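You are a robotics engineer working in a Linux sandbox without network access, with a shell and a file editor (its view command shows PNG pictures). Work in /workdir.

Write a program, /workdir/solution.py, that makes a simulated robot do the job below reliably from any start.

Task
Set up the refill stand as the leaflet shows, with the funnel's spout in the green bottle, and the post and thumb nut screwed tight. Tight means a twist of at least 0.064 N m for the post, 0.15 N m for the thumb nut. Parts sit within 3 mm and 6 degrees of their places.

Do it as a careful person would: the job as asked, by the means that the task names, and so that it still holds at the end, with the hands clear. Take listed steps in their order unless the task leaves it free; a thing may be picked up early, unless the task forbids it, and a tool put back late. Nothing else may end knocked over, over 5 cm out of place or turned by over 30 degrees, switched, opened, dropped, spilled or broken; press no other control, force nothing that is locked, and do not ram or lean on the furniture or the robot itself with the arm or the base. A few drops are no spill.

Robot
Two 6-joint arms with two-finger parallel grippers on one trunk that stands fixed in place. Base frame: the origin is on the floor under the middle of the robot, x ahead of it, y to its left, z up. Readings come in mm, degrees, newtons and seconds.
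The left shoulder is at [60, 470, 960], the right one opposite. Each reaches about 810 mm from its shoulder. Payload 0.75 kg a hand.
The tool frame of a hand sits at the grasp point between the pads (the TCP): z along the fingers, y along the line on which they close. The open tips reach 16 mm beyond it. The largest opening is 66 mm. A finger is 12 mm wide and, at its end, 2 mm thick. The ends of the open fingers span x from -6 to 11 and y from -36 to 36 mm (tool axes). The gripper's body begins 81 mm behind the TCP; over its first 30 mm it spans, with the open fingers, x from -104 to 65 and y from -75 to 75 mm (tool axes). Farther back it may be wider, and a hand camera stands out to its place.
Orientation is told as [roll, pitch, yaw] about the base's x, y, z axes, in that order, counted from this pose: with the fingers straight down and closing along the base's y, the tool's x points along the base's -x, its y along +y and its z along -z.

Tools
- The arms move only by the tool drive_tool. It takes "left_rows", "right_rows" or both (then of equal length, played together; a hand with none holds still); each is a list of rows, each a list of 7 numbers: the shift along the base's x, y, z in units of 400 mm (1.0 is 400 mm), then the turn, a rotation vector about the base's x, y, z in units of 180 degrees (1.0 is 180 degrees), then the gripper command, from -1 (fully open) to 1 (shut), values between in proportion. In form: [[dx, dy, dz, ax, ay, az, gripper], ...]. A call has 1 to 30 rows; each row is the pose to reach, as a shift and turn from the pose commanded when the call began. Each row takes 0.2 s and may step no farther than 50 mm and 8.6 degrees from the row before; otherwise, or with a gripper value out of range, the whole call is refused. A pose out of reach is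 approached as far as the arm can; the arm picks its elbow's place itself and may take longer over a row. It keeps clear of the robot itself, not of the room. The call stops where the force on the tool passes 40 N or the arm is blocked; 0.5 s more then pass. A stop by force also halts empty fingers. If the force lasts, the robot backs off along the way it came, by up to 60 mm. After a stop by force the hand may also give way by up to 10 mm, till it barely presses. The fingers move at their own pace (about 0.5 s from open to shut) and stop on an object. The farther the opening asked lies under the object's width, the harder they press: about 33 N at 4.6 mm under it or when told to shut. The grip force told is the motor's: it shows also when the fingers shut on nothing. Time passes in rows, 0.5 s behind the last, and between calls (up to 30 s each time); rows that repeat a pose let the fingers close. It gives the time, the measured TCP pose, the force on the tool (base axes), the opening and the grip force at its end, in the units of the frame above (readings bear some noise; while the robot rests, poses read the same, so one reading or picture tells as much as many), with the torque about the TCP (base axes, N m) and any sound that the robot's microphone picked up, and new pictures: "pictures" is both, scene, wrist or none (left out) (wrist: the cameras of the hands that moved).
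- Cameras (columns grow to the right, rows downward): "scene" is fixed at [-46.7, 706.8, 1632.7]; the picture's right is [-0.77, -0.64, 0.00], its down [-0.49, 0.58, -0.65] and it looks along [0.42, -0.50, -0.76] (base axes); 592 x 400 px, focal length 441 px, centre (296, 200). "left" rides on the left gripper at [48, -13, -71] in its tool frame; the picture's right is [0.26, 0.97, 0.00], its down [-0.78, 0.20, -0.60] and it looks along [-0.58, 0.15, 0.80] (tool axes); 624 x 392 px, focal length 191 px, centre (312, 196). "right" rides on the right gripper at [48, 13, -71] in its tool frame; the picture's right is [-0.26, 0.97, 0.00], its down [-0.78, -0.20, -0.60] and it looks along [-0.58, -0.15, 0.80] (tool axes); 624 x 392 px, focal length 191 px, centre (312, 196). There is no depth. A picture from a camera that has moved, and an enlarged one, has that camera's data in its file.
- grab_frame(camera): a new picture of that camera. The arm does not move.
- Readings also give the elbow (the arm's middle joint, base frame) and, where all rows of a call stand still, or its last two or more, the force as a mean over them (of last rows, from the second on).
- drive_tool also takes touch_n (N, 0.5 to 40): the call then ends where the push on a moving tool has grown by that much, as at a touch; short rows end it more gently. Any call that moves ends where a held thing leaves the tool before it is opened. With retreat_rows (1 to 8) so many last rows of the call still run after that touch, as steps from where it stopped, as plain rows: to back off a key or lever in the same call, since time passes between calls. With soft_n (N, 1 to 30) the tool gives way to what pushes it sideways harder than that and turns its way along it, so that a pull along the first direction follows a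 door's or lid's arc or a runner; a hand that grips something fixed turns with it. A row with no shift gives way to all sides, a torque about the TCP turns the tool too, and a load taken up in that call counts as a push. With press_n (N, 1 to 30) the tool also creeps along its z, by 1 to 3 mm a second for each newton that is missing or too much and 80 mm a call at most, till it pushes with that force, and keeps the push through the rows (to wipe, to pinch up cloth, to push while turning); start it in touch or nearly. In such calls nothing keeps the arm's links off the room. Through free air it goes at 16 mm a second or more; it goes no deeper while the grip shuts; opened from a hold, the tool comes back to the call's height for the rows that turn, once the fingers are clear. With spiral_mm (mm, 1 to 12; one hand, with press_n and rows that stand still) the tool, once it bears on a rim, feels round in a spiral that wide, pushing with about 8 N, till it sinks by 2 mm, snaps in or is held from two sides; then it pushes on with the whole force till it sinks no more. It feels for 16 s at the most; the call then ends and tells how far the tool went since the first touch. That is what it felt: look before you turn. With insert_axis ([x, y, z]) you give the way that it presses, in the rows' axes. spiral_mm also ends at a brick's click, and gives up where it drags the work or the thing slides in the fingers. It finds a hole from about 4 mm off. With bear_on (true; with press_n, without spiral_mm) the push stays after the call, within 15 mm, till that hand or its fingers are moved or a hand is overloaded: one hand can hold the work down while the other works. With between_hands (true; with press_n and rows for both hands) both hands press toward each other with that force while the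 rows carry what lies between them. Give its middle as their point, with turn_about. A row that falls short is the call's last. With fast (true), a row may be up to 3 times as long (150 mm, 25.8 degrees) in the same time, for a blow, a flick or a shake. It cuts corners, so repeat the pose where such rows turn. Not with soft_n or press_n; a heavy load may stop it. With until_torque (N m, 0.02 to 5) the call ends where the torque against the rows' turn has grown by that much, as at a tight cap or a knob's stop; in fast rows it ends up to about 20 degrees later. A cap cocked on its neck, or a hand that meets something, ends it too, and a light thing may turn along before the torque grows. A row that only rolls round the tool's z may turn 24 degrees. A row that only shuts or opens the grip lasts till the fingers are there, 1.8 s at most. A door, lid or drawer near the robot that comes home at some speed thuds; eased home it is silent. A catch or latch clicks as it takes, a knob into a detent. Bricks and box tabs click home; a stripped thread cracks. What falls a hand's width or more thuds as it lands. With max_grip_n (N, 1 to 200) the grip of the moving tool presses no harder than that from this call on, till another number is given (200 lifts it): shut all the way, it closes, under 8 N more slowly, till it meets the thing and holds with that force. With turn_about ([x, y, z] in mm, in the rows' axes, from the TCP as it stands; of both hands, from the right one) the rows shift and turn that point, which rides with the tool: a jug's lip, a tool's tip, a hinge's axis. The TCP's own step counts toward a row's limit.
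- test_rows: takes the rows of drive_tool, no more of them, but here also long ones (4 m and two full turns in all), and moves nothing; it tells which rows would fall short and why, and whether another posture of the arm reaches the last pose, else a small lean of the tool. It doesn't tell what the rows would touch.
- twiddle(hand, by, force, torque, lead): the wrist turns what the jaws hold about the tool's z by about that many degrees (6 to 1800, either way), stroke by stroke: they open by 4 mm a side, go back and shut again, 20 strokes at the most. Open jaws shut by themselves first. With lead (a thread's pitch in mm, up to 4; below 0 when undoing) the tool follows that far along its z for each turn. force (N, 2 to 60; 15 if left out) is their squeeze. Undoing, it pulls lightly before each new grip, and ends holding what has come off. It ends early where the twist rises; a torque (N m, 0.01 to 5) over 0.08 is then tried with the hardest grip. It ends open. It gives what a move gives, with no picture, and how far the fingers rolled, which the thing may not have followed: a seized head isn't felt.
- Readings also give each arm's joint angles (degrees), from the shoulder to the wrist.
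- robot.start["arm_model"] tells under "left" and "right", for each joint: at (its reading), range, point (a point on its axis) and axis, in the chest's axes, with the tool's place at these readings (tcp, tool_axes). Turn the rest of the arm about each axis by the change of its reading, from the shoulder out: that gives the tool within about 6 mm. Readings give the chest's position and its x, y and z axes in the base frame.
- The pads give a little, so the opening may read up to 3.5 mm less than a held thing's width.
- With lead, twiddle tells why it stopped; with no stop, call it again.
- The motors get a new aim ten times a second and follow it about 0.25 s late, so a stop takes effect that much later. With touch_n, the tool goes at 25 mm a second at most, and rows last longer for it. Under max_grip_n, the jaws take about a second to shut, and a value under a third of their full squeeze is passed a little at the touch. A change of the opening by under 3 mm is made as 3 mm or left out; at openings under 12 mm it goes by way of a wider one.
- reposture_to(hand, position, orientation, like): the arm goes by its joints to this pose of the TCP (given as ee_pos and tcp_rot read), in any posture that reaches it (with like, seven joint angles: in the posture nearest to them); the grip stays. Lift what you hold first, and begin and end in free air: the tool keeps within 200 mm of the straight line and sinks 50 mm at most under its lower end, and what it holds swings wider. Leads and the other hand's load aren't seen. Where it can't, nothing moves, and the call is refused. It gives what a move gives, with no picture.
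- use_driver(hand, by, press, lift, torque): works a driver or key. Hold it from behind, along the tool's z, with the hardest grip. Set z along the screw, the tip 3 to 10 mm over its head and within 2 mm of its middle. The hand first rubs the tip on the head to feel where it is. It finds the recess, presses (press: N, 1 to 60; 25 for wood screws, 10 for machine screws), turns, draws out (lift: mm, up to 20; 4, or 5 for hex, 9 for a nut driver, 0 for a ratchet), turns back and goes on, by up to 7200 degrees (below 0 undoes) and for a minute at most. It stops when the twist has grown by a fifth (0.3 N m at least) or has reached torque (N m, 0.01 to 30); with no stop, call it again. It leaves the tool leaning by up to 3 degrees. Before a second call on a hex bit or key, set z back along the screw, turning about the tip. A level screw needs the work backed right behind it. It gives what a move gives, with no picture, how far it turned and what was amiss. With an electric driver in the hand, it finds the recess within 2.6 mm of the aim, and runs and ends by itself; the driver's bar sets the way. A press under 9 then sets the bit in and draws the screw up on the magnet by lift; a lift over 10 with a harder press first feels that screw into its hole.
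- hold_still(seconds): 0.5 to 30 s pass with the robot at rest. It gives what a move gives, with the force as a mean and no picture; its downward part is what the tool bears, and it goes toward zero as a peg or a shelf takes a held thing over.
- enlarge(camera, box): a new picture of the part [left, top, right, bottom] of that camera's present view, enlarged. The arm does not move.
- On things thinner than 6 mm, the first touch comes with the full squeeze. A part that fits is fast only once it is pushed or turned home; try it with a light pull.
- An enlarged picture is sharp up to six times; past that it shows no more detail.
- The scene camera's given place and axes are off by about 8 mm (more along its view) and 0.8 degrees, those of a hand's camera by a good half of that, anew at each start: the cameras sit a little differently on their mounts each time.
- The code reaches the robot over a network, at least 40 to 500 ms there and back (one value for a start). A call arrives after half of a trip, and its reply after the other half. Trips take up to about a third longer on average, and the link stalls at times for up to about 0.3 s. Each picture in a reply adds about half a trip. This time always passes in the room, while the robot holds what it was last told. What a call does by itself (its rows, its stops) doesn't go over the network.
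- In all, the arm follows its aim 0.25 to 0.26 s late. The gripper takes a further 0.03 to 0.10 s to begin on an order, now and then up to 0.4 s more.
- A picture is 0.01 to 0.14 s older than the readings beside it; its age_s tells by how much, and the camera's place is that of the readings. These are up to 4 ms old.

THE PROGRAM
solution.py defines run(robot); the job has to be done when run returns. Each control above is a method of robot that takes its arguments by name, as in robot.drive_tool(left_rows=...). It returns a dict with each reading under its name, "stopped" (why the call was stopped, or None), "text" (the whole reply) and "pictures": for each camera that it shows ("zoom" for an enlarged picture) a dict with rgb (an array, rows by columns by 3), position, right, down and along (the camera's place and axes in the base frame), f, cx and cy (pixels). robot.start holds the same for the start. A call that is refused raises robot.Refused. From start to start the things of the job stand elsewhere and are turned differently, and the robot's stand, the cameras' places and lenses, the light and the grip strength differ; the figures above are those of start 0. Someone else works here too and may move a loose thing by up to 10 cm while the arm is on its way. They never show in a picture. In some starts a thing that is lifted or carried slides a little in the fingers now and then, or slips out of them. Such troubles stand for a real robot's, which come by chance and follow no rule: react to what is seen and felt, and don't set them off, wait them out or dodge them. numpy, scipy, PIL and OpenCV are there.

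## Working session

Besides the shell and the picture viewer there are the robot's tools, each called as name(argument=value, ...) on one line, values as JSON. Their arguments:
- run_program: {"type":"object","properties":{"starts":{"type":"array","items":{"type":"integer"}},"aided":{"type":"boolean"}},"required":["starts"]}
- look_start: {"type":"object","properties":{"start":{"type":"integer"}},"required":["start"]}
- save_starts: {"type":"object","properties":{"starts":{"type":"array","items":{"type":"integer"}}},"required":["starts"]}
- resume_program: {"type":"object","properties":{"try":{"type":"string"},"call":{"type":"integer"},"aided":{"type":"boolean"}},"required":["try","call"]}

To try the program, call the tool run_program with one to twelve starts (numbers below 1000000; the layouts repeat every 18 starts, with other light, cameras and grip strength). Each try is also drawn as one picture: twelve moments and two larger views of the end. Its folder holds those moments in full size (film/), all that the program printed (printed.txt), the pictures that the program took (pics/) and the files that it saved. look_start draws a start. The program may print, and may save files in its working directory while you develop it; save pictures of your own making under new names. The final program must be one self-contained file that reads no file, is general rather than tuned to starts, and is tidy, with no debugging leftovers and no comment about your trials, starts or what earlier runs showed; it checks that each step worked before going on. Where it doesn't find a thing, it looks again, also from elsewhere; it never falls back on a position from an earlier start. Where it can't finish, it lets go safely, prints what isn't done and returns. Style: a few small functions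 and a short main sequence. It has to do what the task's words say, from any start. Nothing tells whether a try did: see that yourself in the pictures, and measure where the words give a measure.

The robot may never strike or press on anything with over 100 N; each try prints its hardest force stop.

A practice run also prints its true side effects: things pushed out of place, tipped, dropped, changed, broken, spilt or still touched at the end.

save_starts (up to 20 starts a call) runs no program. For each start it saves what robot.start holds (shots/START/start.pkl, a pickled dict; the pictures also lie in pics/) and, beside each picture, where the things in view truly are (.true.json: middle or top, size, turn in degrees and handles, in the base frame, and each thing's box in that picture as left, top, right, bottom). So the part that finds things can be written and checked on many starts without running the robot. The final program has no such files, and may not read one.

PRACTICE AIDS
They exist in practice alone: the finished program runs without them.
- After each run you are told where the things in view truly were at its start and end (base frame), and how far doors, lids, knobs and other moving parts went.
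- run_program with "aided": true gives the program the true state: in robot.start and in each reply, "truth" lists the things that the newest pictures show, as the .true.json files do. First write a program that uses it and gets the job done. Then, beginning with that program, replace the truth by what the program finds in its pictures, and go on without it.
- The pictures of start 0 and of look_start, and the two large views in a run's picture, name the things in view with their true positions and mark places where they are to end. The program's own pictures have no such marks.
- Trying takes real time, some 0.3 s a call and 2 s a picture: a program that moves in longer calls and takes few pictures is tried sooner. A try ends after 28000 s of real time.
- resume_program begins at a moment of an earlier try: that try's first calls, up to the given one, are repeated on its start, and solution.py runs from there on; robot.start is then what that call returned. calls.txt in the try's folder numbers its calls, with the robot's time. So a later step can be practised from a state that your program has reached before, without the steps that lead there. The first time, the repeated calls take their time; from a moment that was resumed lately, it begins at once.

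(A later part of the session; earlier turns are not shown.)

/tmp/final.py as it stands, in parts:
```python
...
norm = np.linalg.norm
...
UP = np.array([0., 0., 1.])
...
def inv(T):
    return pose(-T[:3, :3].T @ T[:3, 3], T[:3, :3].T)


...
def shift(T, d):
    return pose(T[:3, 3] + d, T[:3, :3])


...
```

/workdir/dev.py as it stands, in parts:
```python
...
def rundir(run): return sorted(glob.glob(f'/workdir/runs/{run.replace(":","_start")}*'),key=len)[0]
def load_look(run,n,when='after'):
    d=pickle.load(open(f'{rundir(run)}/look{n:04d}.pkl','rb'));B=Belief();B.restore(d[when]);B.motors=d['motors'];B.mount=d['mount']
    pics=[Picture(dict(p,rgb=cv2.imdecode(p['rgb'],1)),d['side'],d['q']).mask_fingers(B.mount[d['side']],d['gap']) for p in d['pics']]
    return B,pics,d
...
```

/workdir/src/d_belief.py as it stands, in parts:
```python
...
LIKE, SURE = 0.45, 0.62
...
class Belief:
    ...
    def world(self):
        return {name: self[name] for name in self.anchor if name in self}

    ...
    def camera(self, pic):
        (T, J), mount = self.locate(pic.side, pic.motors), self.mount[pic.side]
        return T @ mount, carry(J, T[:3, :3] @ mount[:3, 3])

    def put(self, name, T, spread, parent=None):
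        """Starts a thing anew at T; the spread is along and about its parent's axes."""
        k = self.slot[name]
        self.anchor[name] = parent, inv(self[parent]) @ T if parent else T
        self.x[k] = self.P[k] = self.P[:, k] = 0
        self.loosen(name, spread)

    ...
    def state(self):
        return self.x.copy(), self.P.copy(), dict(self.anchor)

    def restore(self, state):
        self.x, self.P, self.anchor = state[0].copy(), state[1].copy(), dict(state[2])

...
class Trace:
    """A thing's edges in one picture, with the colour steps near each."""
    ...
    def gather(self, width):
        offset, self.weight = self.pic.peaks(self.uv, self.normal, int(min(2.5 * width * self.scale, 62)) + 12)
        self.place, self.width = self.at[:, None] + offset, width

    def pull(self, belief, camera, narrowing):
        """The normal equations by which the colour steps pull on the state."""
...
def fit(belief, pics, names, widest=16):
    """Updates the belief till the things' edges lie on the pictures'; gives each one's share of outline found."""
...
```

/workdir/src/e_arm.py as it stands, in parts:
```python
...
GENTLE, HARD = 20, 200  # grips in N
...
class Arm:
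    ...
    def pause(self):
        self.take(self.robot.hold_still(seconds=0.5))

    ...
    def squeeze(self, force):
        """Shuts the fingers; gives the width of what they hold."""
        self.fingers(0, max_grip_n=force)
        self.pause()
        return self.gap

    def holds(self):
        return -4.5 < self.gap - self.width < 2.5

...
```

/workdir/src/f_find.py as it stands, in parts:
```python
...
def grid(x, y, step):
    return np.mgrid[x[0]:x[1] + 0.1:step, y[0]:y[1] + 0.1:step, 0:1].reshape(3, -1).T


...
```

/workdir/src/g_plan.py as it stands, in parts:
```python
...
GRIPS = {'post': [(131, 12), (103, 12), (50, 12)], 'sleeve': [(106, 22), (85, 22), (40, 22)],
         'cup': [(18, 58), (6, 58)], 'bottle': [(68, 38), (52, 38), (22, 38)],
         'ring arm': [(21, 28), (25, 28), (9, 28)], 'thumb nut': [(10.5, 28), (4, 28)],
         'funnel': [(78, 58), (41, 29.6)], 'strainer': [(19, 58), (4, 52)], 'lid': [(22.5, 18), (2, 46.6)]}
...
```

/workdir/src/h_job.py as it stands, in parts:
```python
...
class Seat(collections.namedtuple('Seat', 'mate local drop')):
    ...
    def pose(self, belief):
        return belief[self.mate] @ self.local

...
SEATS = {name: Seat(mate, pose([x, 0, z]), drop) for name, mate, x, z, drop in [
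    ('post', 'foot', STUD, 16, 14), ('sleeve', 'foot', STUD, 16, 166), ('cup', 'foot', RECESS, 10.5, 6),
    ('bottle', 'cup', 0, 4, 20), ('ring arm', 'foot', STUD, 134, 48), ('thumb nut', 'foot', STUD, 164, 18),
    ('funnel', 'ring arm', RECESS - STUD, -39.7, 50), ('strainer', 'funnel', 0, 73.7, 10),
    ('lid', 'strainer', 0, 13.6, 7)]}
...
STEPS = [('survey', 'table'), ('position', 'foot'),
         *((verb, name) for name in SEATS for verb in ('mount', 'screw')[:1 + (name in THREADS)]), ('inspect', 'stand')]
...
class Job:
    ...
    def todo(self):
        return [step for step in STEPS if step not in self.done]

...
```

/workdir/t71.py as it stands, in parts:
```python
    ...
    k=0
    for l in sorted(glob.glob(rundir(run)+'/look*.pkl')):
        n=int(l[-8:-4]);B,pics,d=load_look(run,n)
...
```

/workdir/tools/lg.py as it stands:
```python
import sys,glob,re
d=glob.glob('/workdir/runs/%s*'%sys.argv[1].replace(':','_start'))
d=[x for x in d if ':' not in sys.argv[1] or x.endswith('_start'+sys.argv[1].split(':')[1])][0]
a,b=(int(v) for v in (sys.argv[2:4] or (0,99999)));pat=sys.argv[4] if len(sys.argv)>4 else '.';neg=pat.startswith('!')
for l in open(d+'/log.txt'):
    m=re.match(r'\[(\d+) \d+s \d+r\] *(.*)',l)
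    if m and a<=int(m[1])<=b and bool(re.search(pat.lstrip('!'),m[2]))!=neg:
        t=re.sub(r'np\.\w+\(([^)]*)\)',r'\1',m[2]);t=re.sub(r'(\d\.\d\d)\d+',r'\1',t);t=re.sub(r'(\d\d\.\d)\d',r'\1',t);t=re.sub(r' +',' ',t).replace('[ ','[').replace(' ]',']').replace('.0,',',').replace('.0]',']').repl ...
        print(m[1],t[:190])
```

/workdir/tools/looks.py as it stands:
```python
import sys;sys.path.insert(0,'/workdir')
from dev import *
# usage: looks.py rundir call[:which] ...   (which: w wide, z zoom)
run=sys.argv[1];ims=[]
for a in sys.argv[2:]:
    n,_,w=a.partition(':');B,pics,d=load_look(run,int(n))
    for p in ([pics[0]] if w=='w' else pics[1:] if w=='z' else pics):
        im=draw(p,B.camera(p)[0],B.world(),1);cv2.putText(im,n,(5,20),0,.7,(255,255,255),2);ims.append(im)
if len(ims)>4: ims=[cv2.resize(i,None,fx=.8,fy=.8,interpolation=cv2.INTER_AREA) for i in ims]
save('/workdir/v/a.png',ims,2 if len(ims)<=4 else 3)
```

View /workdir/v/a.png

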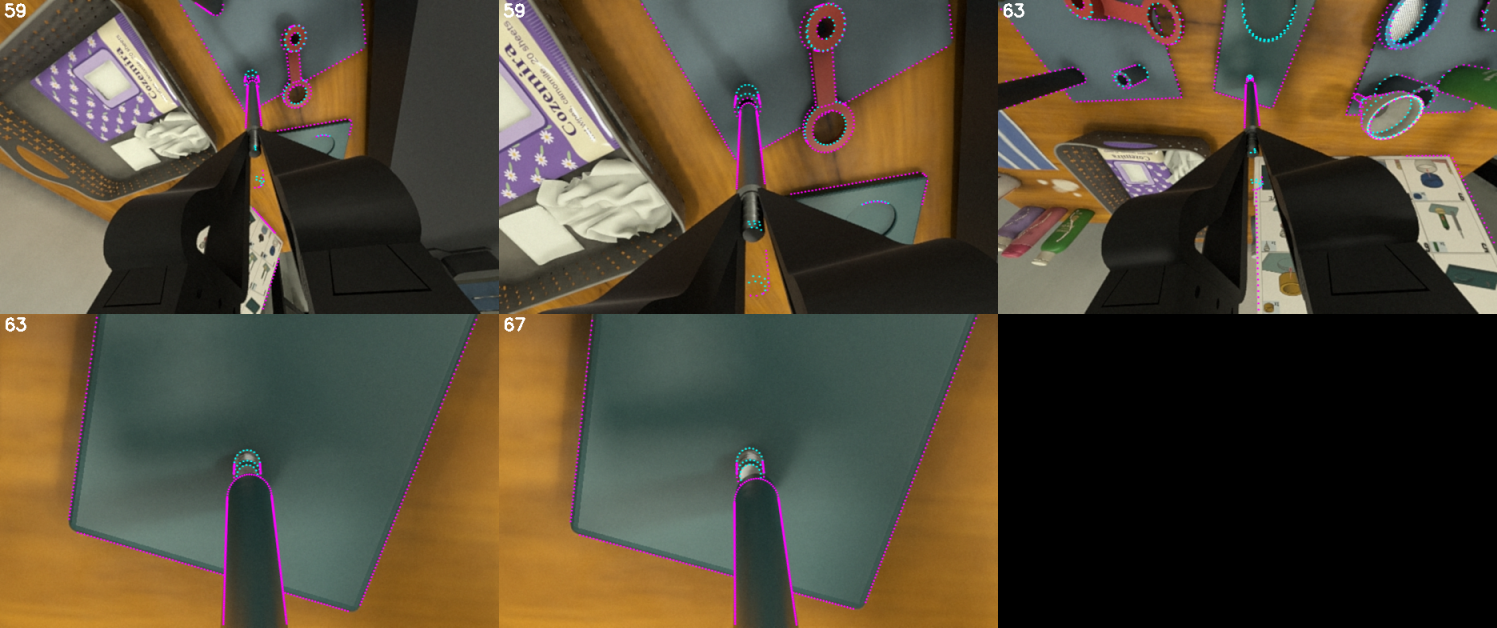

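```bash
cd /workdir; cp -r src old/src_v9; cat devlog.py; cat exp.py; cat tools/build.py tools/sub.py; grep -h "plan post" runs/04[24]_*/log.txt | cut -c1-80; grep -h -A12 "plan post" runs/04[24]_*/log.txt | grep "in hand"
```

```text
import pickle, time as _time
np.set_printoptions(precision=2, suppress=True, linewidth=200)
_SH={'stand foot':'foot','spacer sleeve':'sleeve','ring arm':'ring arm','bottle cup':'cup','refill bottle':'bottle','funnel lid':'lid','thumb nut':'thumb nut','post board':'post board','funnel board':'funnel board','funnel':'funnel','post':'post','strainer':'strainer'}
_LOG=open('log.txt','w');_T0=_time.time();_NOW=[0.,0];_TRUTH={};_LOOKS=[]
def _fmt(w):
    if isinstance(w,dict): return '{'+' '.join('%s:%.2f'%(k.replace(' board','B').replace(' ',''),v) for k,v in w.items())+'}'
    if isinstance(w,(float,np.floating)): return '%.2f'%w
    return str(w)
def note(*words):
    print('[%d %.0fs %.0fr]'%(_NOW[1],_NOW[0],_time.time()-_T0),*map(_fmt,words),file=_LOG,flush=True)
_CAP=[2300]
class _Cap(BaseException): pass
class Spy:
    def __init__(self,robot): self.r=robot;self.start=robot.start;self.Refused=robot.Refused
    def __getattr__(self,n):
        f=getattr(self.r,n)
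        def g(**k):
            r=f(**k);_NOW[1]+=1;_NOW[0]=r.get('time',_NOW[0])
            for t in r.get('truth') or []:
                if t['name'] in _SH and 'size' in t: _TRUTH[_SH[t['name']]]=dict(t,at=_NOW[1])
            if r.get('stopped') and 'torque grew' not in r['stopped']: note('STOPPED',n,r['stopped'])
            for line in r['text'].split('\n'):
                if 'sound' in line or 'heard' in line: note('SOUND',line)
                elif line and not line.startswith(('left_','right_','chest','time','stopped')) and 'joints allow' not in line and n in('drive_tool','reposture_to'): note('TEXT',n,line[:200])
            if _NOW[1]>_CAP[0]: _CAP[0]=1e9;note('CAPPED');raise _Cap()
            return r
        return g
def _draw(pic,cam,world):
    im=pic.rgb.copy()
    for n in world:
        e,_=visible_edges(pic,cam,n,world)
        for uv,o in zip(pic.pixels(apply(inv(cam)@world[n],e[:,:3])),e[:,9]):
            cv2.circle(im,tuple((uv*16).round().astype(int).tolist()),9,(255,0,255) if o else (0,255,255),-1,cv2.LINE_AA,4)
    return im
_look=Arm.look
def _spylook(self,*spots,**k):
    before=self.belief.state()
    sc=_look(self,*spots,**k);n=_NOW[1]
    note('look',self.side,sc)
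    cam=self.belief.camera(self.pics[0])[0]
    pickle.dump(dict(pics=[dict(rgb=cv2.imencode('.png',p.rgb,[16,1])[1],f=p.f,cx=p.centre[0]+.5,cy=p.centre[1]+.5) for p in self.pics],side=self.side,q=self.q,gap=self.gap,before=before,after=self.belief.state(),motors=dict(self.belief.motors),mount=self.belief.mount,truth=dict(_TRUTH)),open('look%04d.pkl'%n,'wb'))
    return sc
Arm.look=_spylook
def compare(B,*names):
    for n in names or list(B.anchor):
        if n in _TRUTH and n in B:
            t=_TRUTH[n];T=B[n];mid=(SKIN[n].max(0)+SKIN[n].min(0))/2
            note('   ',n,'err',apply(T,mid)-t['centre'],'tilt %.1f/%s'%(angle(T[:3,2],UP),t['tilt']),'yaw %.1f/%s'%(bearing(T[:,0]),t['yaw']),t['centre'],'@',t['at'])
def status(a,*w):
    r=a.reply;note(*w,'tool',a.tool[:3,3],'gap',a.gap,'F',r[a.side+'_force'],'M',r[a.side+'_moment'],'grip',r[a.side+'_grasp_force'])
_views=Job.views
def _spyviews(self,side,which):
    pics=_views(self,side,which)
    pickle.dump(dict(pics=[dict(rgb=cv2.imencode('.png',p.rgb,[16,1])[1],f=p.f,cx=p.centre[0]+.5,cy=p.centre[1]+.5,q=p.motors) for p in pics],side=side,gap=self.arms[side].gap,state=self.belief.state(),motors=dict(self.belief.motors),mount=self.belief.mount,truth=dict(_TRUTH)),open('views%04d.pkl'%_NOW[1],'wb'))
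    return pics
Job.views=_spyviews
def checkpoint(J,label):
    J.arms['left'].robot.hold_still(seconds=.5)
    st=dict(belief=J.belief.__dict__,arms={s:{k:v for k,v in a.__dict__.items() if k not in('robot','belief','pics','reply')} for s,a in J.arms.items()},job={k:v for k,v in J.__dict__.items() if k not in('belief','arms')},call=_NOW[1])
    pickle.dump(st,open('state%04d.pkl'%_NOW[1],'wb'));note('CHECKPOINT',label,_NOW[1])
def revive(robot,blob):
    import base64,zlib
    st=pickle.loads(zlib.decompress(base64.b64decode(blob)));J=Job.__new__(Job);J.__dict__.update(st['job']);_NOW[1]=st['call']
    J.belief=Belief();J.belief.__dict__.update(st['belief']);J.arms={}
    for s,d in st['arms'].items():
        a=J.arms[s]=Arm.__new__(Arm);a.__dict__.update(d);a.robot=robot;a.belief=J.belief;a.reply=robot.start
    return J
def _spystep(verb):
    f=getattr(Job,verb)
    def g(self,name):
        f(self,name);self.done.add((verb,name))
        compare(self.belief,*({name:0,'foot':0} if verb not in('survey','inspect') else ()));checkpoint(self,verb+' '+name)
    setattr(Job,verb,g)
for _v in ('survey','position','mount','screw','inspect'): _spystep(_v)
_recover=Job.recover
def _spyrecover(self,lost,failures):
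    self.pending=(lost,failures);checkpoint(self,'trouble');self.pending=None
    try: _recover(self,lost,failures)
    finally: compare(self.belief,*[n for n in self.belief.world() if n==lost or n in _TRUTH and norm(apply(self.belief[n],(SKIN[n].max(0)+SKIN[n].min(0))/2)-_TRUTH[n]['centre'])>12]or['foot'])
Job.recover=_spyrecover
_run=run;_Job=Job
def run(robot):
    global Job
    robot=Spy(robot)
    if 'BLOB' in globals():
        J=revive(robot,BLOB)
        if 'experiment' in globals(): return experiment(J)
        Job=lambda r:J
        if getattr(J,'pending',None):
            with contextlib.suppress(Trouble): J.recover(*J.pending)
    _CAP[0]+=_NOW[1]
    try: _run(robot)
    except _Cap: print('capped')
    finally: note('END cpu',_time.process_time())
def experiment(J):
    verb,name=J.todo()[0]
    try: getattr(J,verb)(name)
    except Trouble as t: note('TROUBLE',t)
import sys,glob,base64,zlib
src=''.join(open(f).read() for f in sorted(glob.glob('/workdir/src/*.py'))).rstrip()+'\n'
for f in sys.argv[1:]:
    if f.endswith('.pkl'): src+='\nBLOB=%r\n'%base64.b64encode(zlib.compress(open('/workdir/'+f,'rb').read()))
    else: src+='\n\n'+open('/workdir/'+f).read()
open('/workdir/solution.py','w').write(src)
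def sub(f,a,b,n=1):
    f=f if '/' in f or f.endswith('.py') else [g for g in __import__('glob').glob('/workdir/src/%s*'%f)][0]
    s=open(f).read();assert a in s,(f,a);open(f,'w').write(s.replace(a,b,n))
[259 378s 592r] plan post (np.float64(5.631999729900617), 'right') 0.00 12 None
[187 262s 483r] plan post (np.float64(5.628907932946197), 'right') 0.00 12 None
[157 230s 440r] plan post (np.float64(5.631028748065906), 'right') 0.00 12 None
[178 259s 474r] plan post (np.float64(5.6322735082614335), 'right') 0.00 12 None
[42 84s 296r] plan post (np.float64(5.631655215628625), 'right') 0.00 12 None
[124 176s 396r] plan post (np.float64(6.462640188582738), 'right') 10.00 12 None
[43 85s 301r] plan post (np.float64(5.6303168720804795), 'right') 0.00 12 None
[95 160s 376r] plan post (np.float64(5.6333075853465395), 'right') 0.00 12 None
[125 204s 438r] plan post (np.float64(5.628774858303425), 'right') 0.00 12 None
[95 145s 530r] plan post (np.float64(5.628425452801596), 'right') 0.00 12 None
[42 91s 477r] plan post (np.float64(5.631244552311105), 'right') 0.00 12 None
[106 209s 586r] plan post (np.float64(5.629803017103203), 'right') 0.00 12 None
[260 354s 813r] plan post (np.float64(5.6305447280176235), 'right') 0.00 12 None
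[203 311s 766r] plan post (np.float64(5.634772679085187), 'right') 0.00 12 None
[96 154s 546r] plan post (np.float64(5.630933752384562), 'right') 0.00 12 None
[142 232s 669r] plan post (np.float64(5.629582383451757), 'right') 0.00 12 None
[173 254s 694r] plan post (np.float64(5.633798209713303), 'right') 0.00 12 None
[156 229s 654r] plan post (np.float64(5.631190782912711), 'right') 0.00 12 None
[95 154s 542r] plan post (np.float64(5.628459559340124), 'right') 0.00 12 None
[191 256s 740r] plan post (np.float64(16.229251995015343), 'left') 75.00 12 None
[383 489s 1117r] plan post (np.float64(17.247513472182224), 'left') 60.00 12 Non
[69 113s 494r] plan post (np.float64(5.630856679959857), 'right') 0.00 12 None
[43 82s 453r] plan post (np.float64(5.628974759374312), 'right') 0.00 12 None
[119 164s 616r] plan post (np.float64(31.945094012844034), 'right') 90.00 12 Non
[149 221s 699r] plan post (np.float64(30.067473734176602), 'right') 90.00 12 Non
[211 391s 989r] plan post (np.float64(29.006075662018258), 'right') 90.00 12 Non
[232 429s 1049r] plan post (np.float64(45.60824510431447), 'right') 90.00 12 Non
[263 490s 1118r] plan post (np.float64(29.7616617124853), 'right') 90.00 12 None
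[277 403s 618r] in hand [  3.39   1.44 144.22] [-0.02 -0.02 -1.  ] 11.00
[205 290s 511r] in hand [  0.93  -1.94 144.27] [ 0.    0.01 -1.  ] 10.80
[178 261s 469r] in hand [  1.76   0.62 144.82] [-0.   -0.01 -1.  ] 10.90
[197 286s 502r] in hand [  1.16   0.3  143.68] [ 0.01 -0.   -1.  ] 11.10
[63 115s 325r] in hand [  4.33   0.27 143.22] [-0.01 -0.   -1.  ] 10.80
[145 203s 425r] in hand [ 21.96  -1.57 142.69] [-0.17  0.   -0.99] 10.70
[60 107s 325r] in hand [ -1.04  -0.62 144.4 ] [ 0.02  0.   -1.  ] 11.20
[143 241s 472r] in hand [ -0.39   3.6  146.52] [-0.03 -0.05 -1.  ] 11.00
[112 170s 563r] in hand [-20.13 -13.47 144.18] [ 0.12  0.08 -0.99] 11.10
[62 120s 515r] in hand [  2.83   0.58 145.33] [-0.01 -0.01 -1.  ] 11.00
[124 249s 636r] in hand [  3.48  -0.19 143.66] [-0.01  0.   -1.  ] 11.00
[282 386s 852r] in hand [  2.55  -1.96 142.34] [-0.    0.01 -1.  ] 11.00
[221 340s 804r] in hand [  0.93  -0.17 144.7 ] [-0. -0. -1.] 11.10
[113 179s 579r] in hand [ -0.76  -0.13 146.97] [ 0.02 -0.   -1.  ] 11.10
[160 262s 712r] in hand [  0.89   0.44 142.96] [-0.01 -0.01 -1.  ] 11.00
[194 285s 733r] in hand [  1.4    0.04 142.35] [ 0.01 -0.   -1.  ] 11.10
[173 250s 687r] in hand [  2.87   1.05 143.32] [-0.01 -0.01 -1.  ] 11.00
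[116 180s 581r] in hand [  5.22  -2.06 143.36] [-0.01  0.01 -1.  ] 6.70
[211 302s 789r] in hand [-131.37   -1.55   35.91] [ 0.99  0.02 -0.13] 11.00
[407 543s 1157r] in hand [-88.48  -0.45  62.28] [ 0.88  0.01 -0.47] 10.80
[85 136s 523r] in hand [  0.35   1.02 145.81] [ 0.01 -0.01 -1.  ] 11.00
[59 106s 489r] in hand [  5.95   0.17 146.77] [-0.05 -0.01 -1.  ] 6.60
```

```bash
cd /workdir; cat > e.py <<'EOF'
from tools.sub import sub
sub('g_plan',"GRIPS = {'post': [(131, 12), (103, 12), (50, 12)], 'sleeve'","GRIPS = {'post': [(108, 12), (85, 12), (131, 12), (50, 12)], 'sleeve'")
sub('g_plan',"LEANS = 0, 10","TWIST_GRIPS = {'post': (131, 12), 'thumb nut': (10.5, 28)}\nLEANS = 0, 10")
sub('g_plan',"pose((GRIPS[name][0][0] + 8.5) * UP","pose((TWIST_GRIPS[name][0] + 8.5) * UP")
sub('h',"belief, seat, (height, arm.width) = self.belief, SEATS[name], GRIPS[name][0]","belief, seat, (height, arm.width) = self.belief, SEATS[name], TWIST_GRIPS[name]")
sub('h',"THREADS[name][0], GRIPS[name][0][1]","THREADS[name][0], TWIST_GRIPS[name][1]")
sub('h',"""            arm.pause()
            if arm.held and not arm.holds():""","""            arm.pause()
            if arm.held and not arm.holds() and arm.squeeze(GENTLE) < 3:""")
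sub('e',"""            if norm(miss) < within:
                break""","""            if norm(miss) < within or norm(self.reply[self.side + '_force']) > 18:
                break""")
sub('h',"if again > max(SURE, score + 0.06):","if again > max(SURE if score > LIKE else 0.55, score + 0.06):")
sub('g_plan',"PLATFORM = grid((100, 180), (-700, 700), 20) + 836 * UP","PLATFORM = grid((108, 188), (-700, 700), 20) + 842 * UP")
sub('h',"failures[self.todo()[0]] < 8:","failures[self.todo()[0]] < 14:")
EOF
python3 e.py; grep -n "PLATFORM" src/*.py; cat > exp.py <<'EOF'
STEPS[:] = STEPS[:4]
EOF
python3 tools/build.py devlog.py exp.py; python3 tools/lg.py 044:129 225 300 '!look' | cut -c1-240 | head -60
```

```text
src/g_plan.py:13:PLATFORM = grid((108, 188), (-700, 700), 20) + 842 * UP
src/g_plan.py:46:        points = np.vstack([apply(self.world['post board'], BEYOND), PLATFORM, *skins, *extra])
227 TEXT drive_tool stops so far: 1, the hardest at 42 N
230 TEXT drive_tool stops so far: 1, the hardest at 42 N
232 review post {postB:.81 foot:.71 sleeve:.81 thumbnut:.78 ringarm:.77 post:.43}
232 review post {postB:.81 foot:.71 sleeve:.81 thumbnut:.78 ringarm:.77 post:.39}
232 hint post 0.57 1.00
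232 hint post 0.29 0.77
232 hint post 0.15 0.61
232 hint post 0.14 0.62
232 find post [0.83 0.83 0.83 0.83] 0.57
232 post err [-2.66 1.3 1.08] tilt 91.6/90 yaw -76.3/-78.0 [268, -192, 756] @ 232
232 STEP mount post
232 sits post [-19.6 75.1 -10] 91.5 115.8
232 plan post (45.6, 'right') 90.0 12 None
233 TEXT drive_tool stops so far: 1, the hardest at 42 N
234 TEXT drive_tool stops so far: 1, the hardest at 42 N
237 again post 0.59
238 TEXT drive_tool stops so far: 1, the hardest at 42 N
242 TEXT drive_tool stops so far: 1, the hardest at 42 N
243 TEXT drive_tool stops so far: 1, the hardest at 42 N
244 TEXT drive_tool stops so far: 1, the hardest at 42 N
245 TEXT drive_tool stops so far: 1, the hardest at 42 N
246 STOPPED drive_tool stopped in row 2 (right hand): the force on the tool passed its limit at 45 N (the readings are from after the stop); the commanded pose is now the measured one
246 TEXT drive_tool stops so far: 2, the hardest at 45 N
247 TEXT reposture_to stops so far: 2, the hardest at 45 N
247 TROUBLE the right arm was stopped None
248 CHECKPOINT trouble 248
251 TEXT drive_tool stops so far: 2, the hardest at 45 N
252 TEXT drive_tool stops so far: 2, the hardest at 45 N
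253 TEXT drive_tool stops so far: 2, the hardest at 45 N
254 TEXT drive_tool stops so far: 2, the hardest at 45 N
255 TEXT drive_tool stops so far: 2, the hardest at 45 N
258 TEXT drive_tool stops so far: 2, the hardest at 45 N
261 TEXT drive_tool stops so far: 2, the hardest at 45 N
263 review post {postB:.80 foot:.70 sleeve:.80 thumbnut:.79 ringarm:.76 post:.52}
263 review post {postB:.80 foot:.70 sleeve:.80 thumbnut:.79 ringarm:.76 post:.52}
263 hint post 0.78 1.00
263 hint post 0.35 0.95
263 hint post 0.15 0.61
263 hint post 0.13 0.62
263 find post [] 0.78
263 post err [-3.01 2.83 3.43] tilt 91.6/90 yaw -74.9/-78.0 [268, -192, 756] @ 263
263 STEP mount post
263 sits post [-18.8 74.2 -7.54] 91.6 117.2
263 plan post (29.7, 'right') 90.0 12 None
264 TEXT drive_tool stops so far: 2, the hardest at 45 N
265 TEXT drive_tool stops so far: 2, the hardest at 45 N
268 again post 0.56
268 TROUBLE the post is not where it was post
271 TEXT drive_tool stops so far: 2, the hardest at 45 N
272 TEXT drive_tool stops so far: 2, the hardest at 45 N
273 TEXT drive_tool stops so far: 2, the hardest at 45 N
274 TEXT drive_tool stops so far: 2, the hardest at 45 N
274 END cpu 243.7
```

run_program(starts=[129,127,121,125], aided=true)

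```text
start 129: the program ran to its end; ended at 299 s after 224 calls; force stops 0; side effects: none; picture: runs/045_start129/film.png
truly, at the start (base frame, mm): stand foot middle [296.0, -90.0, 765.0], turned 168.0 degrees; spacer sleeve middle [363.0, -364.0, 815.0], turned -84.0 degrees; ring arm middle [285.0, -246.0, 771.0], turned 83.0 degrees; bottle cup middle [247.0, 281.0, 767.0], turned -167.0 degrees; refill bottle middle [326.0, 208.0, 802.0], turned -74.0 degrees; funnel middle [362.0, 78.0, 798.0], turned -116.0 degrees; strainer middle [267.0, 83.0, 766.0], turned 137.0 degrees; funnel lid middle [241.0, 194.0, 770.0], turned 82.0 degrees; post middle [352.0, -265.0, 839.0], turned -84.0 degrees; thumb nut middle [272.0, -406.0, 763.0], turned 124.0 degrees; fresh wet wipe middle [590.0, -341.0, 760.0], its own corners [[514.0, -322.0, 760.0], [515.0, -360.0, 760.0], [665.0, -360.0, 760.0], [664.0, -322.0, 760.0]], 65% lying open; pack of wet wipes middle [590.0, -342.0, 759.0]; post board middle [292.0, -317.0, 775.0], turned -84.0 degrees; plastic basket middle [623.0, -293.0, 788.0], turned -90.0 degrees; crumpled wet wipe middle [544.0, -226.0, 762.0], its own corners [[478.0, -187.0, 778.0], [510.0, -263.0, 753.0], [580.0, -280.0, 770.0], [569.0, -183.0, 753.0]], 54% lying open; funnel board middle [280.0, 171.0, 781.0], turned -84.0 degrees
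truly, at the end (base frame, mm): stand foot middle [298.0, -92.0, 765.0], turned 166.0 degrees; spacer sleeve middle [362.0, -364.0, 815.0], turned -84.0 degrees; ring arm middle [285.0, -246.0, 771.0], turned 83.0 degrees; bottle cup middle [247.0, 281.0, 767.0], turned -167.0 degrees; refill bottle middle [326.0, 208.0, 802.0], turned -74.0 degrees; funnel middle [362.0, 78.0, 798.0], turned -116.0 degrees; strainer middle [267.0, 83.0, 766.0], turned 137.0 degrees; funnel lid middle [241.0, 194.0, 770.0], turned 82.0 degrees; post middle [346.0, -104.0, 849.0], turned -173.0 degrees; thumb nut middle [271.0, -406.0, 763.0], turned 124.0 degrees; post board middle [292.0, -317.0, 775.0], turned -84.0 degrees; funnel board middle [280.0, 171.0, 781.0], turned -84.0 degrees
truly, parts that move: foot talc flip lid turns from 0 (shut) to 150 (open) degrees: -0 at the start, -0 to -0 on the way, -0 at the end
The stand is set up.

start 127: the program ran to its end; ended at 356 s after 288 calls; force stops 0; side effects: none; picture: runs/045_start127/film.png
truly, at the start (base frame, mm): stand foot middle [484.0, -81.0, 765.0], turned 158.0 degrees; spacer sleeve middle [516.0, -389.0, 815.0], turned -99.0 degrees; ring arm middle [444.0, -339.0, 771.0], turned -93.0 degrees; bottle cup middle [371.0, 215.0, 768.0], turned -91.0 degrees; refill bottle middle [480.0, 250.0, 802.0], turned 12.0 degrees; funnel middle [546.0, 91.0, 792.0], turned 68.0 degrees; strainer middle [540.0, 174.0, 766.0], turned 171.0 degrees; funnel lid middle [433.0, 155.0, 770.0], turned -91.0 degrees; post middle [532.0, -290.0, 839.0], turned -99.0 degrees; thumb nut middle [378.0, -223.0, 763.0], turned -72.0 degrees; funnel board middle [437.0, 155.0, 781.0], turned -91.0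 degrees; post board middle [461.0, -324.0, 775.0], turned -99.0 degrees; refill stand leaflet middle [729.0, 151.0, 883.0], turned -96.0 degrees
truly, at the end (base frame, mm): stand foot middle [415.0, -110.0, 765.0], turned 134.0 degrees; spacer sleeve middle [516.0, -389.0, 815.0], turned -99.0 degrees; ring arm middle [444.0, -339.0, 771.0], turned -93.0 degrees; bottle cup middle [371.0, 215.0, 768.0], turned -91.0 degrees; refill bottle middle [480.0, 250.0, 802.0], turned 12.0 degrees; funnel middle [546.0, 91.0, 792.0], turned 68.0 degrees; strainer middle [540.0, 174.0, 766.0], turned 171.0 degrees; funnel lid middle [433.0, 155.0, 770.0], turned -91.0 degrees; post middle [450.0, -145.0, 849.0], turned -143.0 degrees; thumb nut middle [378.0, -223.0, 763.0], turned -72.0 degrees; post board middle [461.0, -324.0, 775.0], turned -99.0 degrees
The stand is set up.

start 121: the program ran to its end; ended at 570 s after 422 calls; force stops 0; side effects: none; picture: runs/045_start121/film.png
truly, at the start (base frame, mm): stand foot middle [477.0, -136.0, 765.0], turned -70.0 degrees; spacer sleeve middle [511.0, -402.0, 815.0], turned -85.0 degrees; ring arm middle [444.0, -447.0, 771.0], turned 101.0 degrees; bottle cup middle [383.0, 210.0, 768.0], turned 119.0 degrees; refill bottle middle [604.0, 197.0, 769.0], turned 103.0 degrees; funnel middle [547.0, 23.0, 798.0], turned 141.0 degrees; strainer middle [456.0, 12.0, 766.0], turned -26.0 degrees; funnel lid middle [476.0, 111.0, 770.0], turned 84.0 degrees; post middle [501.0, -303.0, 839.0], turned -85.0 degrees; thumb nut middle [377.0, -461.0, 761.0], turned -39.0 degrees; funnel board middle [452.0, 121.0, 781.0], turned -89.0 degrees; post board middle [441.0, -354.0, 775.0],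 turned -85.0 degrees; refill stand leaflet middle [737.0, 95.0, 883.0], turned -97.0 degrees; crumpled wet wipe middle [694.0, -276.0, 762.0], its own corners [[628.0, -237.0, 778.0], [660.0, -313.0, 753.0], [730.0, -330.0, 770.0], [719.0, -233.0, 753.0]], 54% lying open
truly, at the end (base frame, mm): stand foot middle [390.0, -130.0, 765.0], turned 62.0 degrees; spacer sleeve middle [511.0, -402.0, 815.0], turned -84.0 degrees; ring arm middle [444.0, -447.0, 771.0], turned 101.0 degrees; bottle cup middle [383.0, 210.0, 768.0], turned 119.0 degrees; refill bottle middle [604.0, 197.0, 769.0], turned 103.0 degrees; funnel middle [547.0, 23.0, 798.0], turned 141.0 degrees; strainer middle [456.0, 12.0, 766.0], turned -26.0 degrees; funnel lid middle [476.0, 111.0, 770.0], turned 84.0 degrees; post middle [367.0, -174.0, 849.0], turned 132.0 degrees; thumb nut middle [377.0, -461.0, 761.0], turned -39.0 degrees; post board middle [441.0, -354.0, 775.0], turned -84.0 degrees
The stand is set up.

start 125: the program ran to its end; ended at 434 s after 351 calls; force stops 0; side effects: none; picture: runs/045_start125/film.png
truly, at the start (base frame, mm): stand foot middle [436.0, -14.0, 765.0], turned -23.0 degrees; spacer sleeve middle [448.0, -311.0, 815.0], turned -99.0 degrees; ring arm middle [315.0, -341.0, 770.0], turned -29.0 degrees; bottle cup middle [323.0, 316.0, 768.0], turned 81.0 degrees; refill bottle middle [460.0, 305.0, 802.0], turned -105.0 degrees; funnel middle [507.0, 165.0, 770.0], turned -106.0 degrees; strainer middle [352.0, 115.0, 766.0], turned 110.0 degrees; funnel lid middle [378.0, 225.0, 770.0], turned -88.0 degrees; post middle [464.0, -213.0, 839.0], turned -99.0 degrees; thumb nut middle [512.0, -189.0, 762.0], turned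 -86.0 degrees; post board middle [392.0, -247.0, 775.0], turned -99.0 degrees; funnel board middle [382.0, 225.0, 781.0], turned -88.0 degrees; refill stand leaflet middle [692.0, 123.0, 883.0], turned -91.0 degrees; crumpled wet wipe middle [644.0, -176.0, 762.0], its own corners [[578.0, -137.0, 778.0], [610.0, -213.0, 753.0], [680.0, -230.0, 770.0], [669.0, -133.0, 753.0]], 54% lying open; fresh wet wipe middle [689.0, -291.0, 760.0], its own corners [[614.0, -273.0, 760.0], [614.0, -310.0, 760.0], [764.0, -310.0, 760.0], [764.0, -272.0, 760.0]], 65% lying open; pack of wet wipes middle [690.0, -292.0, 759.0]
truly, at the end (base frame, mm): stand foot middle [399.0, -12.0, 765.0], turned 45.0 degrees; spacer sleeve middle [448.0, -311.0, 815.0], turned -99.0 degrees; ring arm middle [314.0, -341.0, 770.0], turned -29.0 degrees; bottle cup middle [323.0, 316.0, 768.0], turned 81.0 degrees; refill bottle middle [460.0, 305.0, 802.0], turned -105.0 degrees; funnel middle [507.0, 165.0, 770.0], turned -106.0 degrees; strainer middle [352.0, 115.0, 766.0], turned 110.0 degrees; funnel lid middle [378.0, 225.0, 770.0], turned -88.0 degrees; post middle [364.0, -47.0, 849.0], turned -13.0 degrees; thumb nut middle [512.0, -189.0, 762.0], turned -86.0 degrees; post board middle [392.0, -247.0, 775.0], turned -99.0 degrees; funnel board middle [382.0, 225.0, 781.0], turned -88.0 degrees
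The stand is set up.
```

```bash
cd /workdir; export OMP_NUM_THREADS=1; for s in 129 127 121 125; do echo == $s; sed -n '/STEP mount post/,/STEP screw post/p' runs/045_start$s/log.txt | grep -v TEXT | cut -c1-170 | sed 's/ [0-9]*s [0-9]*r\]//' | head -32; done
```

```text
== 129
[43 STEP mount post
[43 sits post [-41.03 160.79 -12.85] 0.42 108.33
[43 plan post (np.float64(5.657284976943593), 'right') 0.00 12 None
[49 look right {postB:0.76 post:0.75 sleeve:0.85 ringarm:0.75 thumbnut:0.61}
[53 look right {postB:0.76 post:0.79 sleeve:0.82 ringarm:0.75 thumbnut:0.64}
[60 look right {postB:0.76 post:0.78 ringarm:0.72}
[60 in hand [  2.67   0.39 121.41] [-0.02 -0.01 -1.  ] 10.90
[60 place 2.32
[66 look right {funnelB:0.79 postB:0.76 foot:0.81 cup:0.76 bottle:0.71 strainer:0.65 funnel:0.65 lid:0.68 post:0.80 sleeve:0.82 ringarm:0.80 thumbnut:0.70}
[70 look right {funnelB:0.82 postB:0.77 foot:0.82 cup:0.78 strainer:0.63 funnel:0.66 lid:0.69 post:0.80 ringarm:0.69 thumbnut:0.70}
[78 lined up 1.00 [ 0.37  1.45 11.52] 0.66 [0. 0. 0.]
[79 down [-0.76 -0.68  6.2 ] [0.3, -0.6, 0.1] 0
[80 down [0.25 0.52 1.41] [-1.9, -2.6, 7.5] 0
[83 look right {funnelB:0.81 postB:0.78 foot:0.81 cup:0.76 strainer:0.67 funnel:0.67 lid:0.70 post:0.75 ringarm:0.75 thumbnut:0.70}
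[83 seen [-0.8  -0.08  1.24] 0.44
[89 look right {funnelB:0.79 postB:0.77 foot:0.82 cup:0.75 bottle:0.77 strainer:0.73 funnel:0.67 lid:0.63 post:0.76 sleeve:0.81 ringarm:0.78 thumbnut:0.63}
[89 sits post [-0.12 -0.09  0.3 ] 0.34 39.48
[89     post err [-2.2   1.01 -0.5 ] tilt 0.3/0 yaw -152.6/-156.0 [345.0, -100.0, 853.0] @ 89
[89     foot err [-1.81  1.62 -0.6 ] tilt 0.1/0 yaw 168.0/168.0 [296.0, -90.0, 765.0] @ 89
[90 CHECKPOINT mount post 90
[90 STEP screw post
== 127
[101 STEP mount post
[101 sits post [-163.27   50.28  -12.37] 2.28 124.86
[101 plan post (np.float64(5.658512719839058), 'right') 0.00 12 None
[107 look right {postB:0.73 foot:0.83 post:0.72 sleeve:0.84 ringarm:0.75}
[115 look right {postB:0.75 foot:0.84 post:0.74 sleeve:0.84 ringarm:0.71}
[123 look right {postB:0.76 foot:0.84 post:0.76 sleeve:0.84 ringarm:0.78}
[123 in hand [  0.37   1.05 121.51] [-0.01 -0.01 -1.  ] 11.00
[123 place 2.30
[127 look right {funnelB:0.74 postB:0.83 foot:0.84 funnel:0.64 post:0.80 ringarm:0.74 thumbnut:0.69}
[131 look right {funnelB:0.79 postB:0.83 foot:0.83 funnel:0.71 post:0.80 ringarm:0.73 thumbnut:0.68}
[133 lined up 1.00 [-0.21  0.25 11.28] 0.50 [0. 0. 0.]
[134 down [ 0.79 -0.02  3.79] [0.3, 0.8, 0.0] 0
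[135 down [-0.62  1.4   0.71] [-3.7, -2.4, 10.5] 0
[138 look right {postB:0.83 foot:0.84 post:0.76 ringarm:0.69 thumbnut:0.69}
[138 seen [-0.22  0.02  0.82] 0.38
[144 look right {funnelB:0.77 postB:0.83 foot:0.81 funnel:0.62 post:0.77 ringarm:0.74 thumbnut:0.65}
[144 sits post [-0.96 -0.29 -0.97] 0.33 99.59
[144     post err [-1.6   3.89 -1.82] tilt 0.2/0 yaw -123.8/-126.0 [451.0, -142.0, 853.0] @ 144
[144     foot err [-2.58  3.74 -0.86] tilt 0.2/0 yaw 136.6/136.0 [415.0, -107.0, 765.0] @ 144
[145 CHECKPOINT mount post 145
[145 STEP screw post
== 121
[236 STEP mount post
[236 sits post [ -68.2  -170.38  -15.58] 0.13 -150.44
[236 plan post (np.float64(5.663861247464002), 'right') 0.00 12 None
[241 look right {postB:0.78 foot:0.81 post:0.78 sleeve:0.86 ringarm:0.78}
[247 look right {postB:0.81 foot:0.81 post:0.79 sleeve:0.85 ringarm:0.76 thumbnut:0.74}
[254 look right {postB:0.79 foot:0.79 post:0.81 sleeve:0.86 ringarm:0.62}
[254 in hand [  2.82   0.08 119.98] [-0. -0. -1.] 11.00
[254 place 2.27
[259 look right {funnelB:0.76 postB:0.83 foot:0.83 bottle:0.74 strainer:0.60 funnel:0.70 post:0.84}
[263 look right {funnelB:0.78 foot:0.83 bottle:0.76 strainer:0.63 funnel:0.74 post:0.84}
[271 lined up 1.00 [-0.71  0.25 12.65] 0.66 [0. 0. 0.]
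[272 down [0.17 0.64 5.65] [0.7, 0.0, 0.7] 0
[273 down [-1.07 -0.08 -0.07] [-2.1, -1.9, 10.2] 0
[276 look right {funnelB:0.74 foot:0.84 bottle:0.84 strainer:0.61 funnel:0.75 post:0.83}
[276 seen [-0.1  -0.04  0.21] 0.57
[282 look right {funnelB:0.72 postB:0.86 foot:0.84 bottle:0.66 strainer:0.67 funnel:0.69 lid:0.56 post:0.81}
[282 sits post [ 0.36  0.37 -0.72] 0.57 84.51
[282     post err [-1.38 -2.   -1.82] tilt 0.1/0 yaw 149.8/151.0 [374.0, -171.0, 853.0] @ 282
[282     foot err [-1.07 -2.03 -0.57] tilt 0.7/0 yaw 65.3/66.0 [395.0, -126.0, 765.0] @ 282
[283 CHECKPOINT mount post 283
[283 STEP screw post
== 125
[165 STEP mount post
[165 sits post [ -45.25 -188.36  -14.16] 0.26 -145.32
[165 plan post (np.float64(5.658342881537388), 'right') 0.00 12 None
[170 look right {postB:0.76 post:0.68 sleeve:0.80 ringarm:0.76 thumbnut:0.76}
[177 look right {postB:0.75 post:0.67 sleeve:0.81 ringarm:0.74 thumbnut:0.75}
[186 look right {postB:0.74 post:0.65 sleeve:0.82 ringarm:0.77 thumbnut:0.71}
[186 in hand [  1.11   0.74 120.21] [ 0.   -0.01 -1.  ] 11.10
[186 place 2.29
[190 look right {postB:0.84 foot:0.80 post:0.82 thumbnut:0.66}
[194 look right {postB:0.83 foot:0.81 post:0.82 thumbnut:0.68}
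[202 lined up 1.00 [-2.41 -0.98 10.6 ] 0.79 [0. 0. 0.]
[203 down [-0.69 -0.14  4.  ] [-3.3, -5.1, -0.2] 0
[204 down [-1.01  0.27  0.7 ] [0.2, -0.6, 9.0] 0
[207 look right {postB:0.83 foot:0.82 post:0.82 thumbnut:0.71}
[207 seen [-1.06  0.02  0.82] 0.40
[213 look right {funnelB:0.75 postB:0.81 foot:0.81 bottle:0.75 funnel:0.74 post:0.81 thumbnut:0.64}
[213 sits post [-0.65  0.01  0.53] 0.21 -35.50
[213     post err [ 0.39  1.72 -0.46] tilt 0.1/0 yaw 9.9/11.0 [364.0, -46.0, 853.0] @ 213
[213     foot err [-0.16  2.85 -0.8 ] tilt 0.1/0 yaw 45.4/45.0 [400.0, -11.0, 765.0] @ 213
[214 CHECKPOINT mount post 214
[214 STEP screw post
```

```bash
cd /workdir; export OMP_NUM_THREADS=1; python3 tools/looks.py 045:129 60:w 66:w 70:w 83:w; cat > t73.py <<'EOF'
from dev import *
def ev(belief, pics, name, above):
    total = 0;n=0
    for pic in pics:
        trace = Trace(belief, pic, name, belief.world(), belief.camera(pic))
        if len(trace.e):
            trace.gather(0.4)
            trace.pull(belief, belief.camera(pic), 0.5)
            k=(trace.e[:,2]>above)&(np.abs(trace.e[:,5])<0.5)
            total += (trace.found - 0.5)[k].sum();n+=k.sum()
    return total,n
def profile(B,pics,name):
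    st=B.state();out=[];side=B.anchor[name][0];T0=B[name]
    for h in (8,4,0,-4,-8,-12,-16,-20,-24):
        B.put(name,shift(T0,h*T0[:3,2]),[1.5,1,1.5,1,1.5,1],side);sc=fit(B,pics,[name],3).get(name,0)
        out.append('%3.0f/%2d@%-3.0f'%(*ev(B,pics,name,140),(inv(T0)@B[name])[2,3]));B.restore(st)
    return ' '.join(out)
for run in ['045:129','045:127','045:121','045:125','044:129','044:127','044:121','044:118']:
    k=0
    for l in sorted(glob.glob(rundir(run)+'/look*.pkl')):
        n=int(l[-8:-4]);B,pics,d=load_look(run,n)
        if B.anchor.get('post',[0])[0]=='right' and k<4:
            k+=1;print(run,n,d['gap'],'%.1f'%(inv(B['right'])@B['post'])[2,3],profile(B,pics,'post'))
        if k>=4: break
EOF
python3 t73.py
```

```text
045:129 60 10.9 121.4 -18/59@7    -7/55@2    -0/56@-0   -7/61@-3  -18/71@-5  -16/73@-13 -20/72@-16 -17/67@-21 -16/62@-25
045:129 66 10.9 120.0  -9/31@8    -6/30@2     2/30@0    -3/29@-2   -6/29@-7   -4/27@-11  -5/26@-12  -5/27@-18  -7/27@-24
045:129 70 10.9 119.8  -9/32@6    -6/30@2     2/30@0    -4/30@-2   -4/28@-7   -5/27@-11  -6/27@-13  -6/27@-19  -5/26@-23
045:129 83 10.9 119.9 -10/31@6    -6/31@2     2/31@-0   -4/31@-2   -6/30@-8   -6/30@-11  -6/30@-16  -5/28@-20  -6/26@-24
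045:127 123 11.0 121.5  -2/53@7    -7/52@5    -5/54@-0   -7/61@-2  -13/66@-7   -9/65@-12 -12/67@-16 -12/67@-17 -15/66@-21
045:127 127 11.0 120.4  -4/28@7    -5/27@3     2/27@0    -3/26@-3   -4/27@-5   -5/27@-9   -6/26@-12  -6/25@-15  -5/27@-18
045:127 131 11.0 120.4  -2/28@6    -4/27@4     2/27@0    -3/26@-3   -3/27@-5   -4/27@-9   -5/27@-13  -5/28@-18  -5/28@-24
045:127 138 11.0 120.3  -1/26@8    -3/26@3     2/27@-0   -3/27@-3   -4/27@-6   -2/27@-12  -4/27@-16  -4/26@-19  -3/26@-25
045:121 254 11.0 120.0  -5/45@3    -6/49@2     3/50@0    -3/57@-3  -13/62@-8  -15/62@-12 -14/57@-15 -13/56@-22 -10/56@-29
045:121 259 11.0 119.6  -6/24@6    -5/25@2     1/24@0    -2/24@-2   -3/26@-5   -5/23@-8   -4/21@-13  -3/21@-18  -3/21@-20
045:121 263 11.0 119.4  -6/25@7     2/24@0     2/24@0    -3/24@-2   -4/25@-6   -4/23@-9   -5/22@-15  -5/22@-21  -4/21@-22
045:121 276 11.0 119.3  -6/27@6    -2/27@2     2/27@0    -4/26@-3   -5/25@-7   -4/22@-13  -3/23@-15  -4/23@-21  -4/22@-24
045:125 186 11.1 120.2  -8/43@5    -3/38@1    -1/36@-0   -6/40@-3  -11/46@-8  -12/44@-14 -12/43@-19 -11/39@-17  -7/38@-22
045:125 190 11.1 119.6  -3/21@7    -1/19@2     1/19@0    -4/20@-2   -2/17@-5   -4/17@-9   -2/16@-12  -4/17@-16  -4/16@-19
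045:125 194 11.1 119.7  -2/21@7    -2/20@3     1/19@-0   -4/20@-2   -3/17@-6   -3/17@-11  -3/17@-14  -1/17@-18  -4/16@-24
045:125 207 11.1 119.6  -2/20@7    -2/20@4     0/19@0    -3/19@-2   -3/17@-5   -4/17@-12  -4/18@-15  -2/16@-20  -3/16@-24
044:129 59 6.6 146.8 -12/37@7   -11/38@3   -11/36@-0   -9/33@-4  -13/34@-5  -13/32@-9  -13/35@-14   6/34@-20   5/34@-21
044:129 63 6.6 148.1  -5/17@6    -4/16@2    -4/15@0    -5/15@-4   -5/15@-8   -3/14@-12  -4/16@-13  -4/14@-16  -0/12@-20
044:129 67 6.6 148.5  -4/19@4    -5/18@2    -4/16@-3   -3/15@-5   -2/15@-6   -4/13@-10  -4/17@-13  -0/13@-19  -0/13@-19
044:129 79 6.6 150.1  -5/17@5    -3/18@2    -2/15@-0   -2/15@-4   -3/15@-7   -3/14@-10  -0/14@-14  -0/14@-15  -3/16@-20
044:127 116 6.7 143.4 -10/39@9   -12/37@5    -9/35@-0  -11/36@-2   -6/32@-9   -9/36@-11  -6/29@-17  -8/31@-17   3/52@-26
044:127 120 6.7 143.0  -1/14@10   -3/15@6    -2/14@4    -3/14@-1   -2/12@-3   -6/14@-11  -7/17@-18   0/24@-21   2/29@-23
044:127 124 6.7 145.7  -3/17@4    -4/16@1    -2/15@-3   -1/13@-7   -2/13@-8   -5/12@-14  -5/14@-18  -1/26@-26  -2/27@-28
044:127 136 6.7 145.3  -3/19@6    -3/18@2    -5/18@-3   -2/16@-7   -3/13@-12  -2/13@-13  -5/22@-20  -1/26@-24  -1/24@-27
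044:121 282 11.0 142.3  -7/61@6    -8/62@2     1/63@-0  -10/61@-5   -9/61@-6  -13/60@-9  -11/55@-14  -8/58@-20  -8/60@-23
044:121 286 11.0 141.5  -5/25@5    -5/25@3     2/24@0    -2/24@-4   -2/24@-5   -3/23@-9   -2/22@-12  -4/23@-16  -3/23@-17
044:121 290 11.0 141.3  -3/25@6    -2/25@3     2/24@0    -2/24@-5   -2/24@-5   -3/24@-11  -4/23@-13  -2/23@-17  -4/24@-20
044:121 303 11.0 141.1  -4/26@6    -3/26@4     1/24@0    -3/24@-5   -3/24@-5   -3/24@-12  -2/24@-16  -6/29@-20  -6/31@-21
044:118 112 11.1 144.2  -8/65@5    -8/63@2    -4/63@-3   -4/64@-4   -4/61@-11  -2/63@-13 -10/59@-19 -12/61@-21 -14/60@-25
044:118 116 11.1 141.5  -3/22@7    -1/20@-1   -0/20@-3   -1/21@-5   -0/20@-13  -0/20@-15   1/20@-18  -1/20@-21  -1/20@-25
044:118 120 11.1 147.2   2/21@5     2/21@5    -4/21@2    -2/21@-3   -4/21@-6   -5/24@-11  -5/23@-14  -6/26@-21 -10/40@-25
044:118 134 11.1 146.8   0/20@5     2/20@4    -5/22@-0   -2/21@-3   -2/20@-6   -6/23@-12  -3/24@-16 -13/42@-23 -18/60@-26
```

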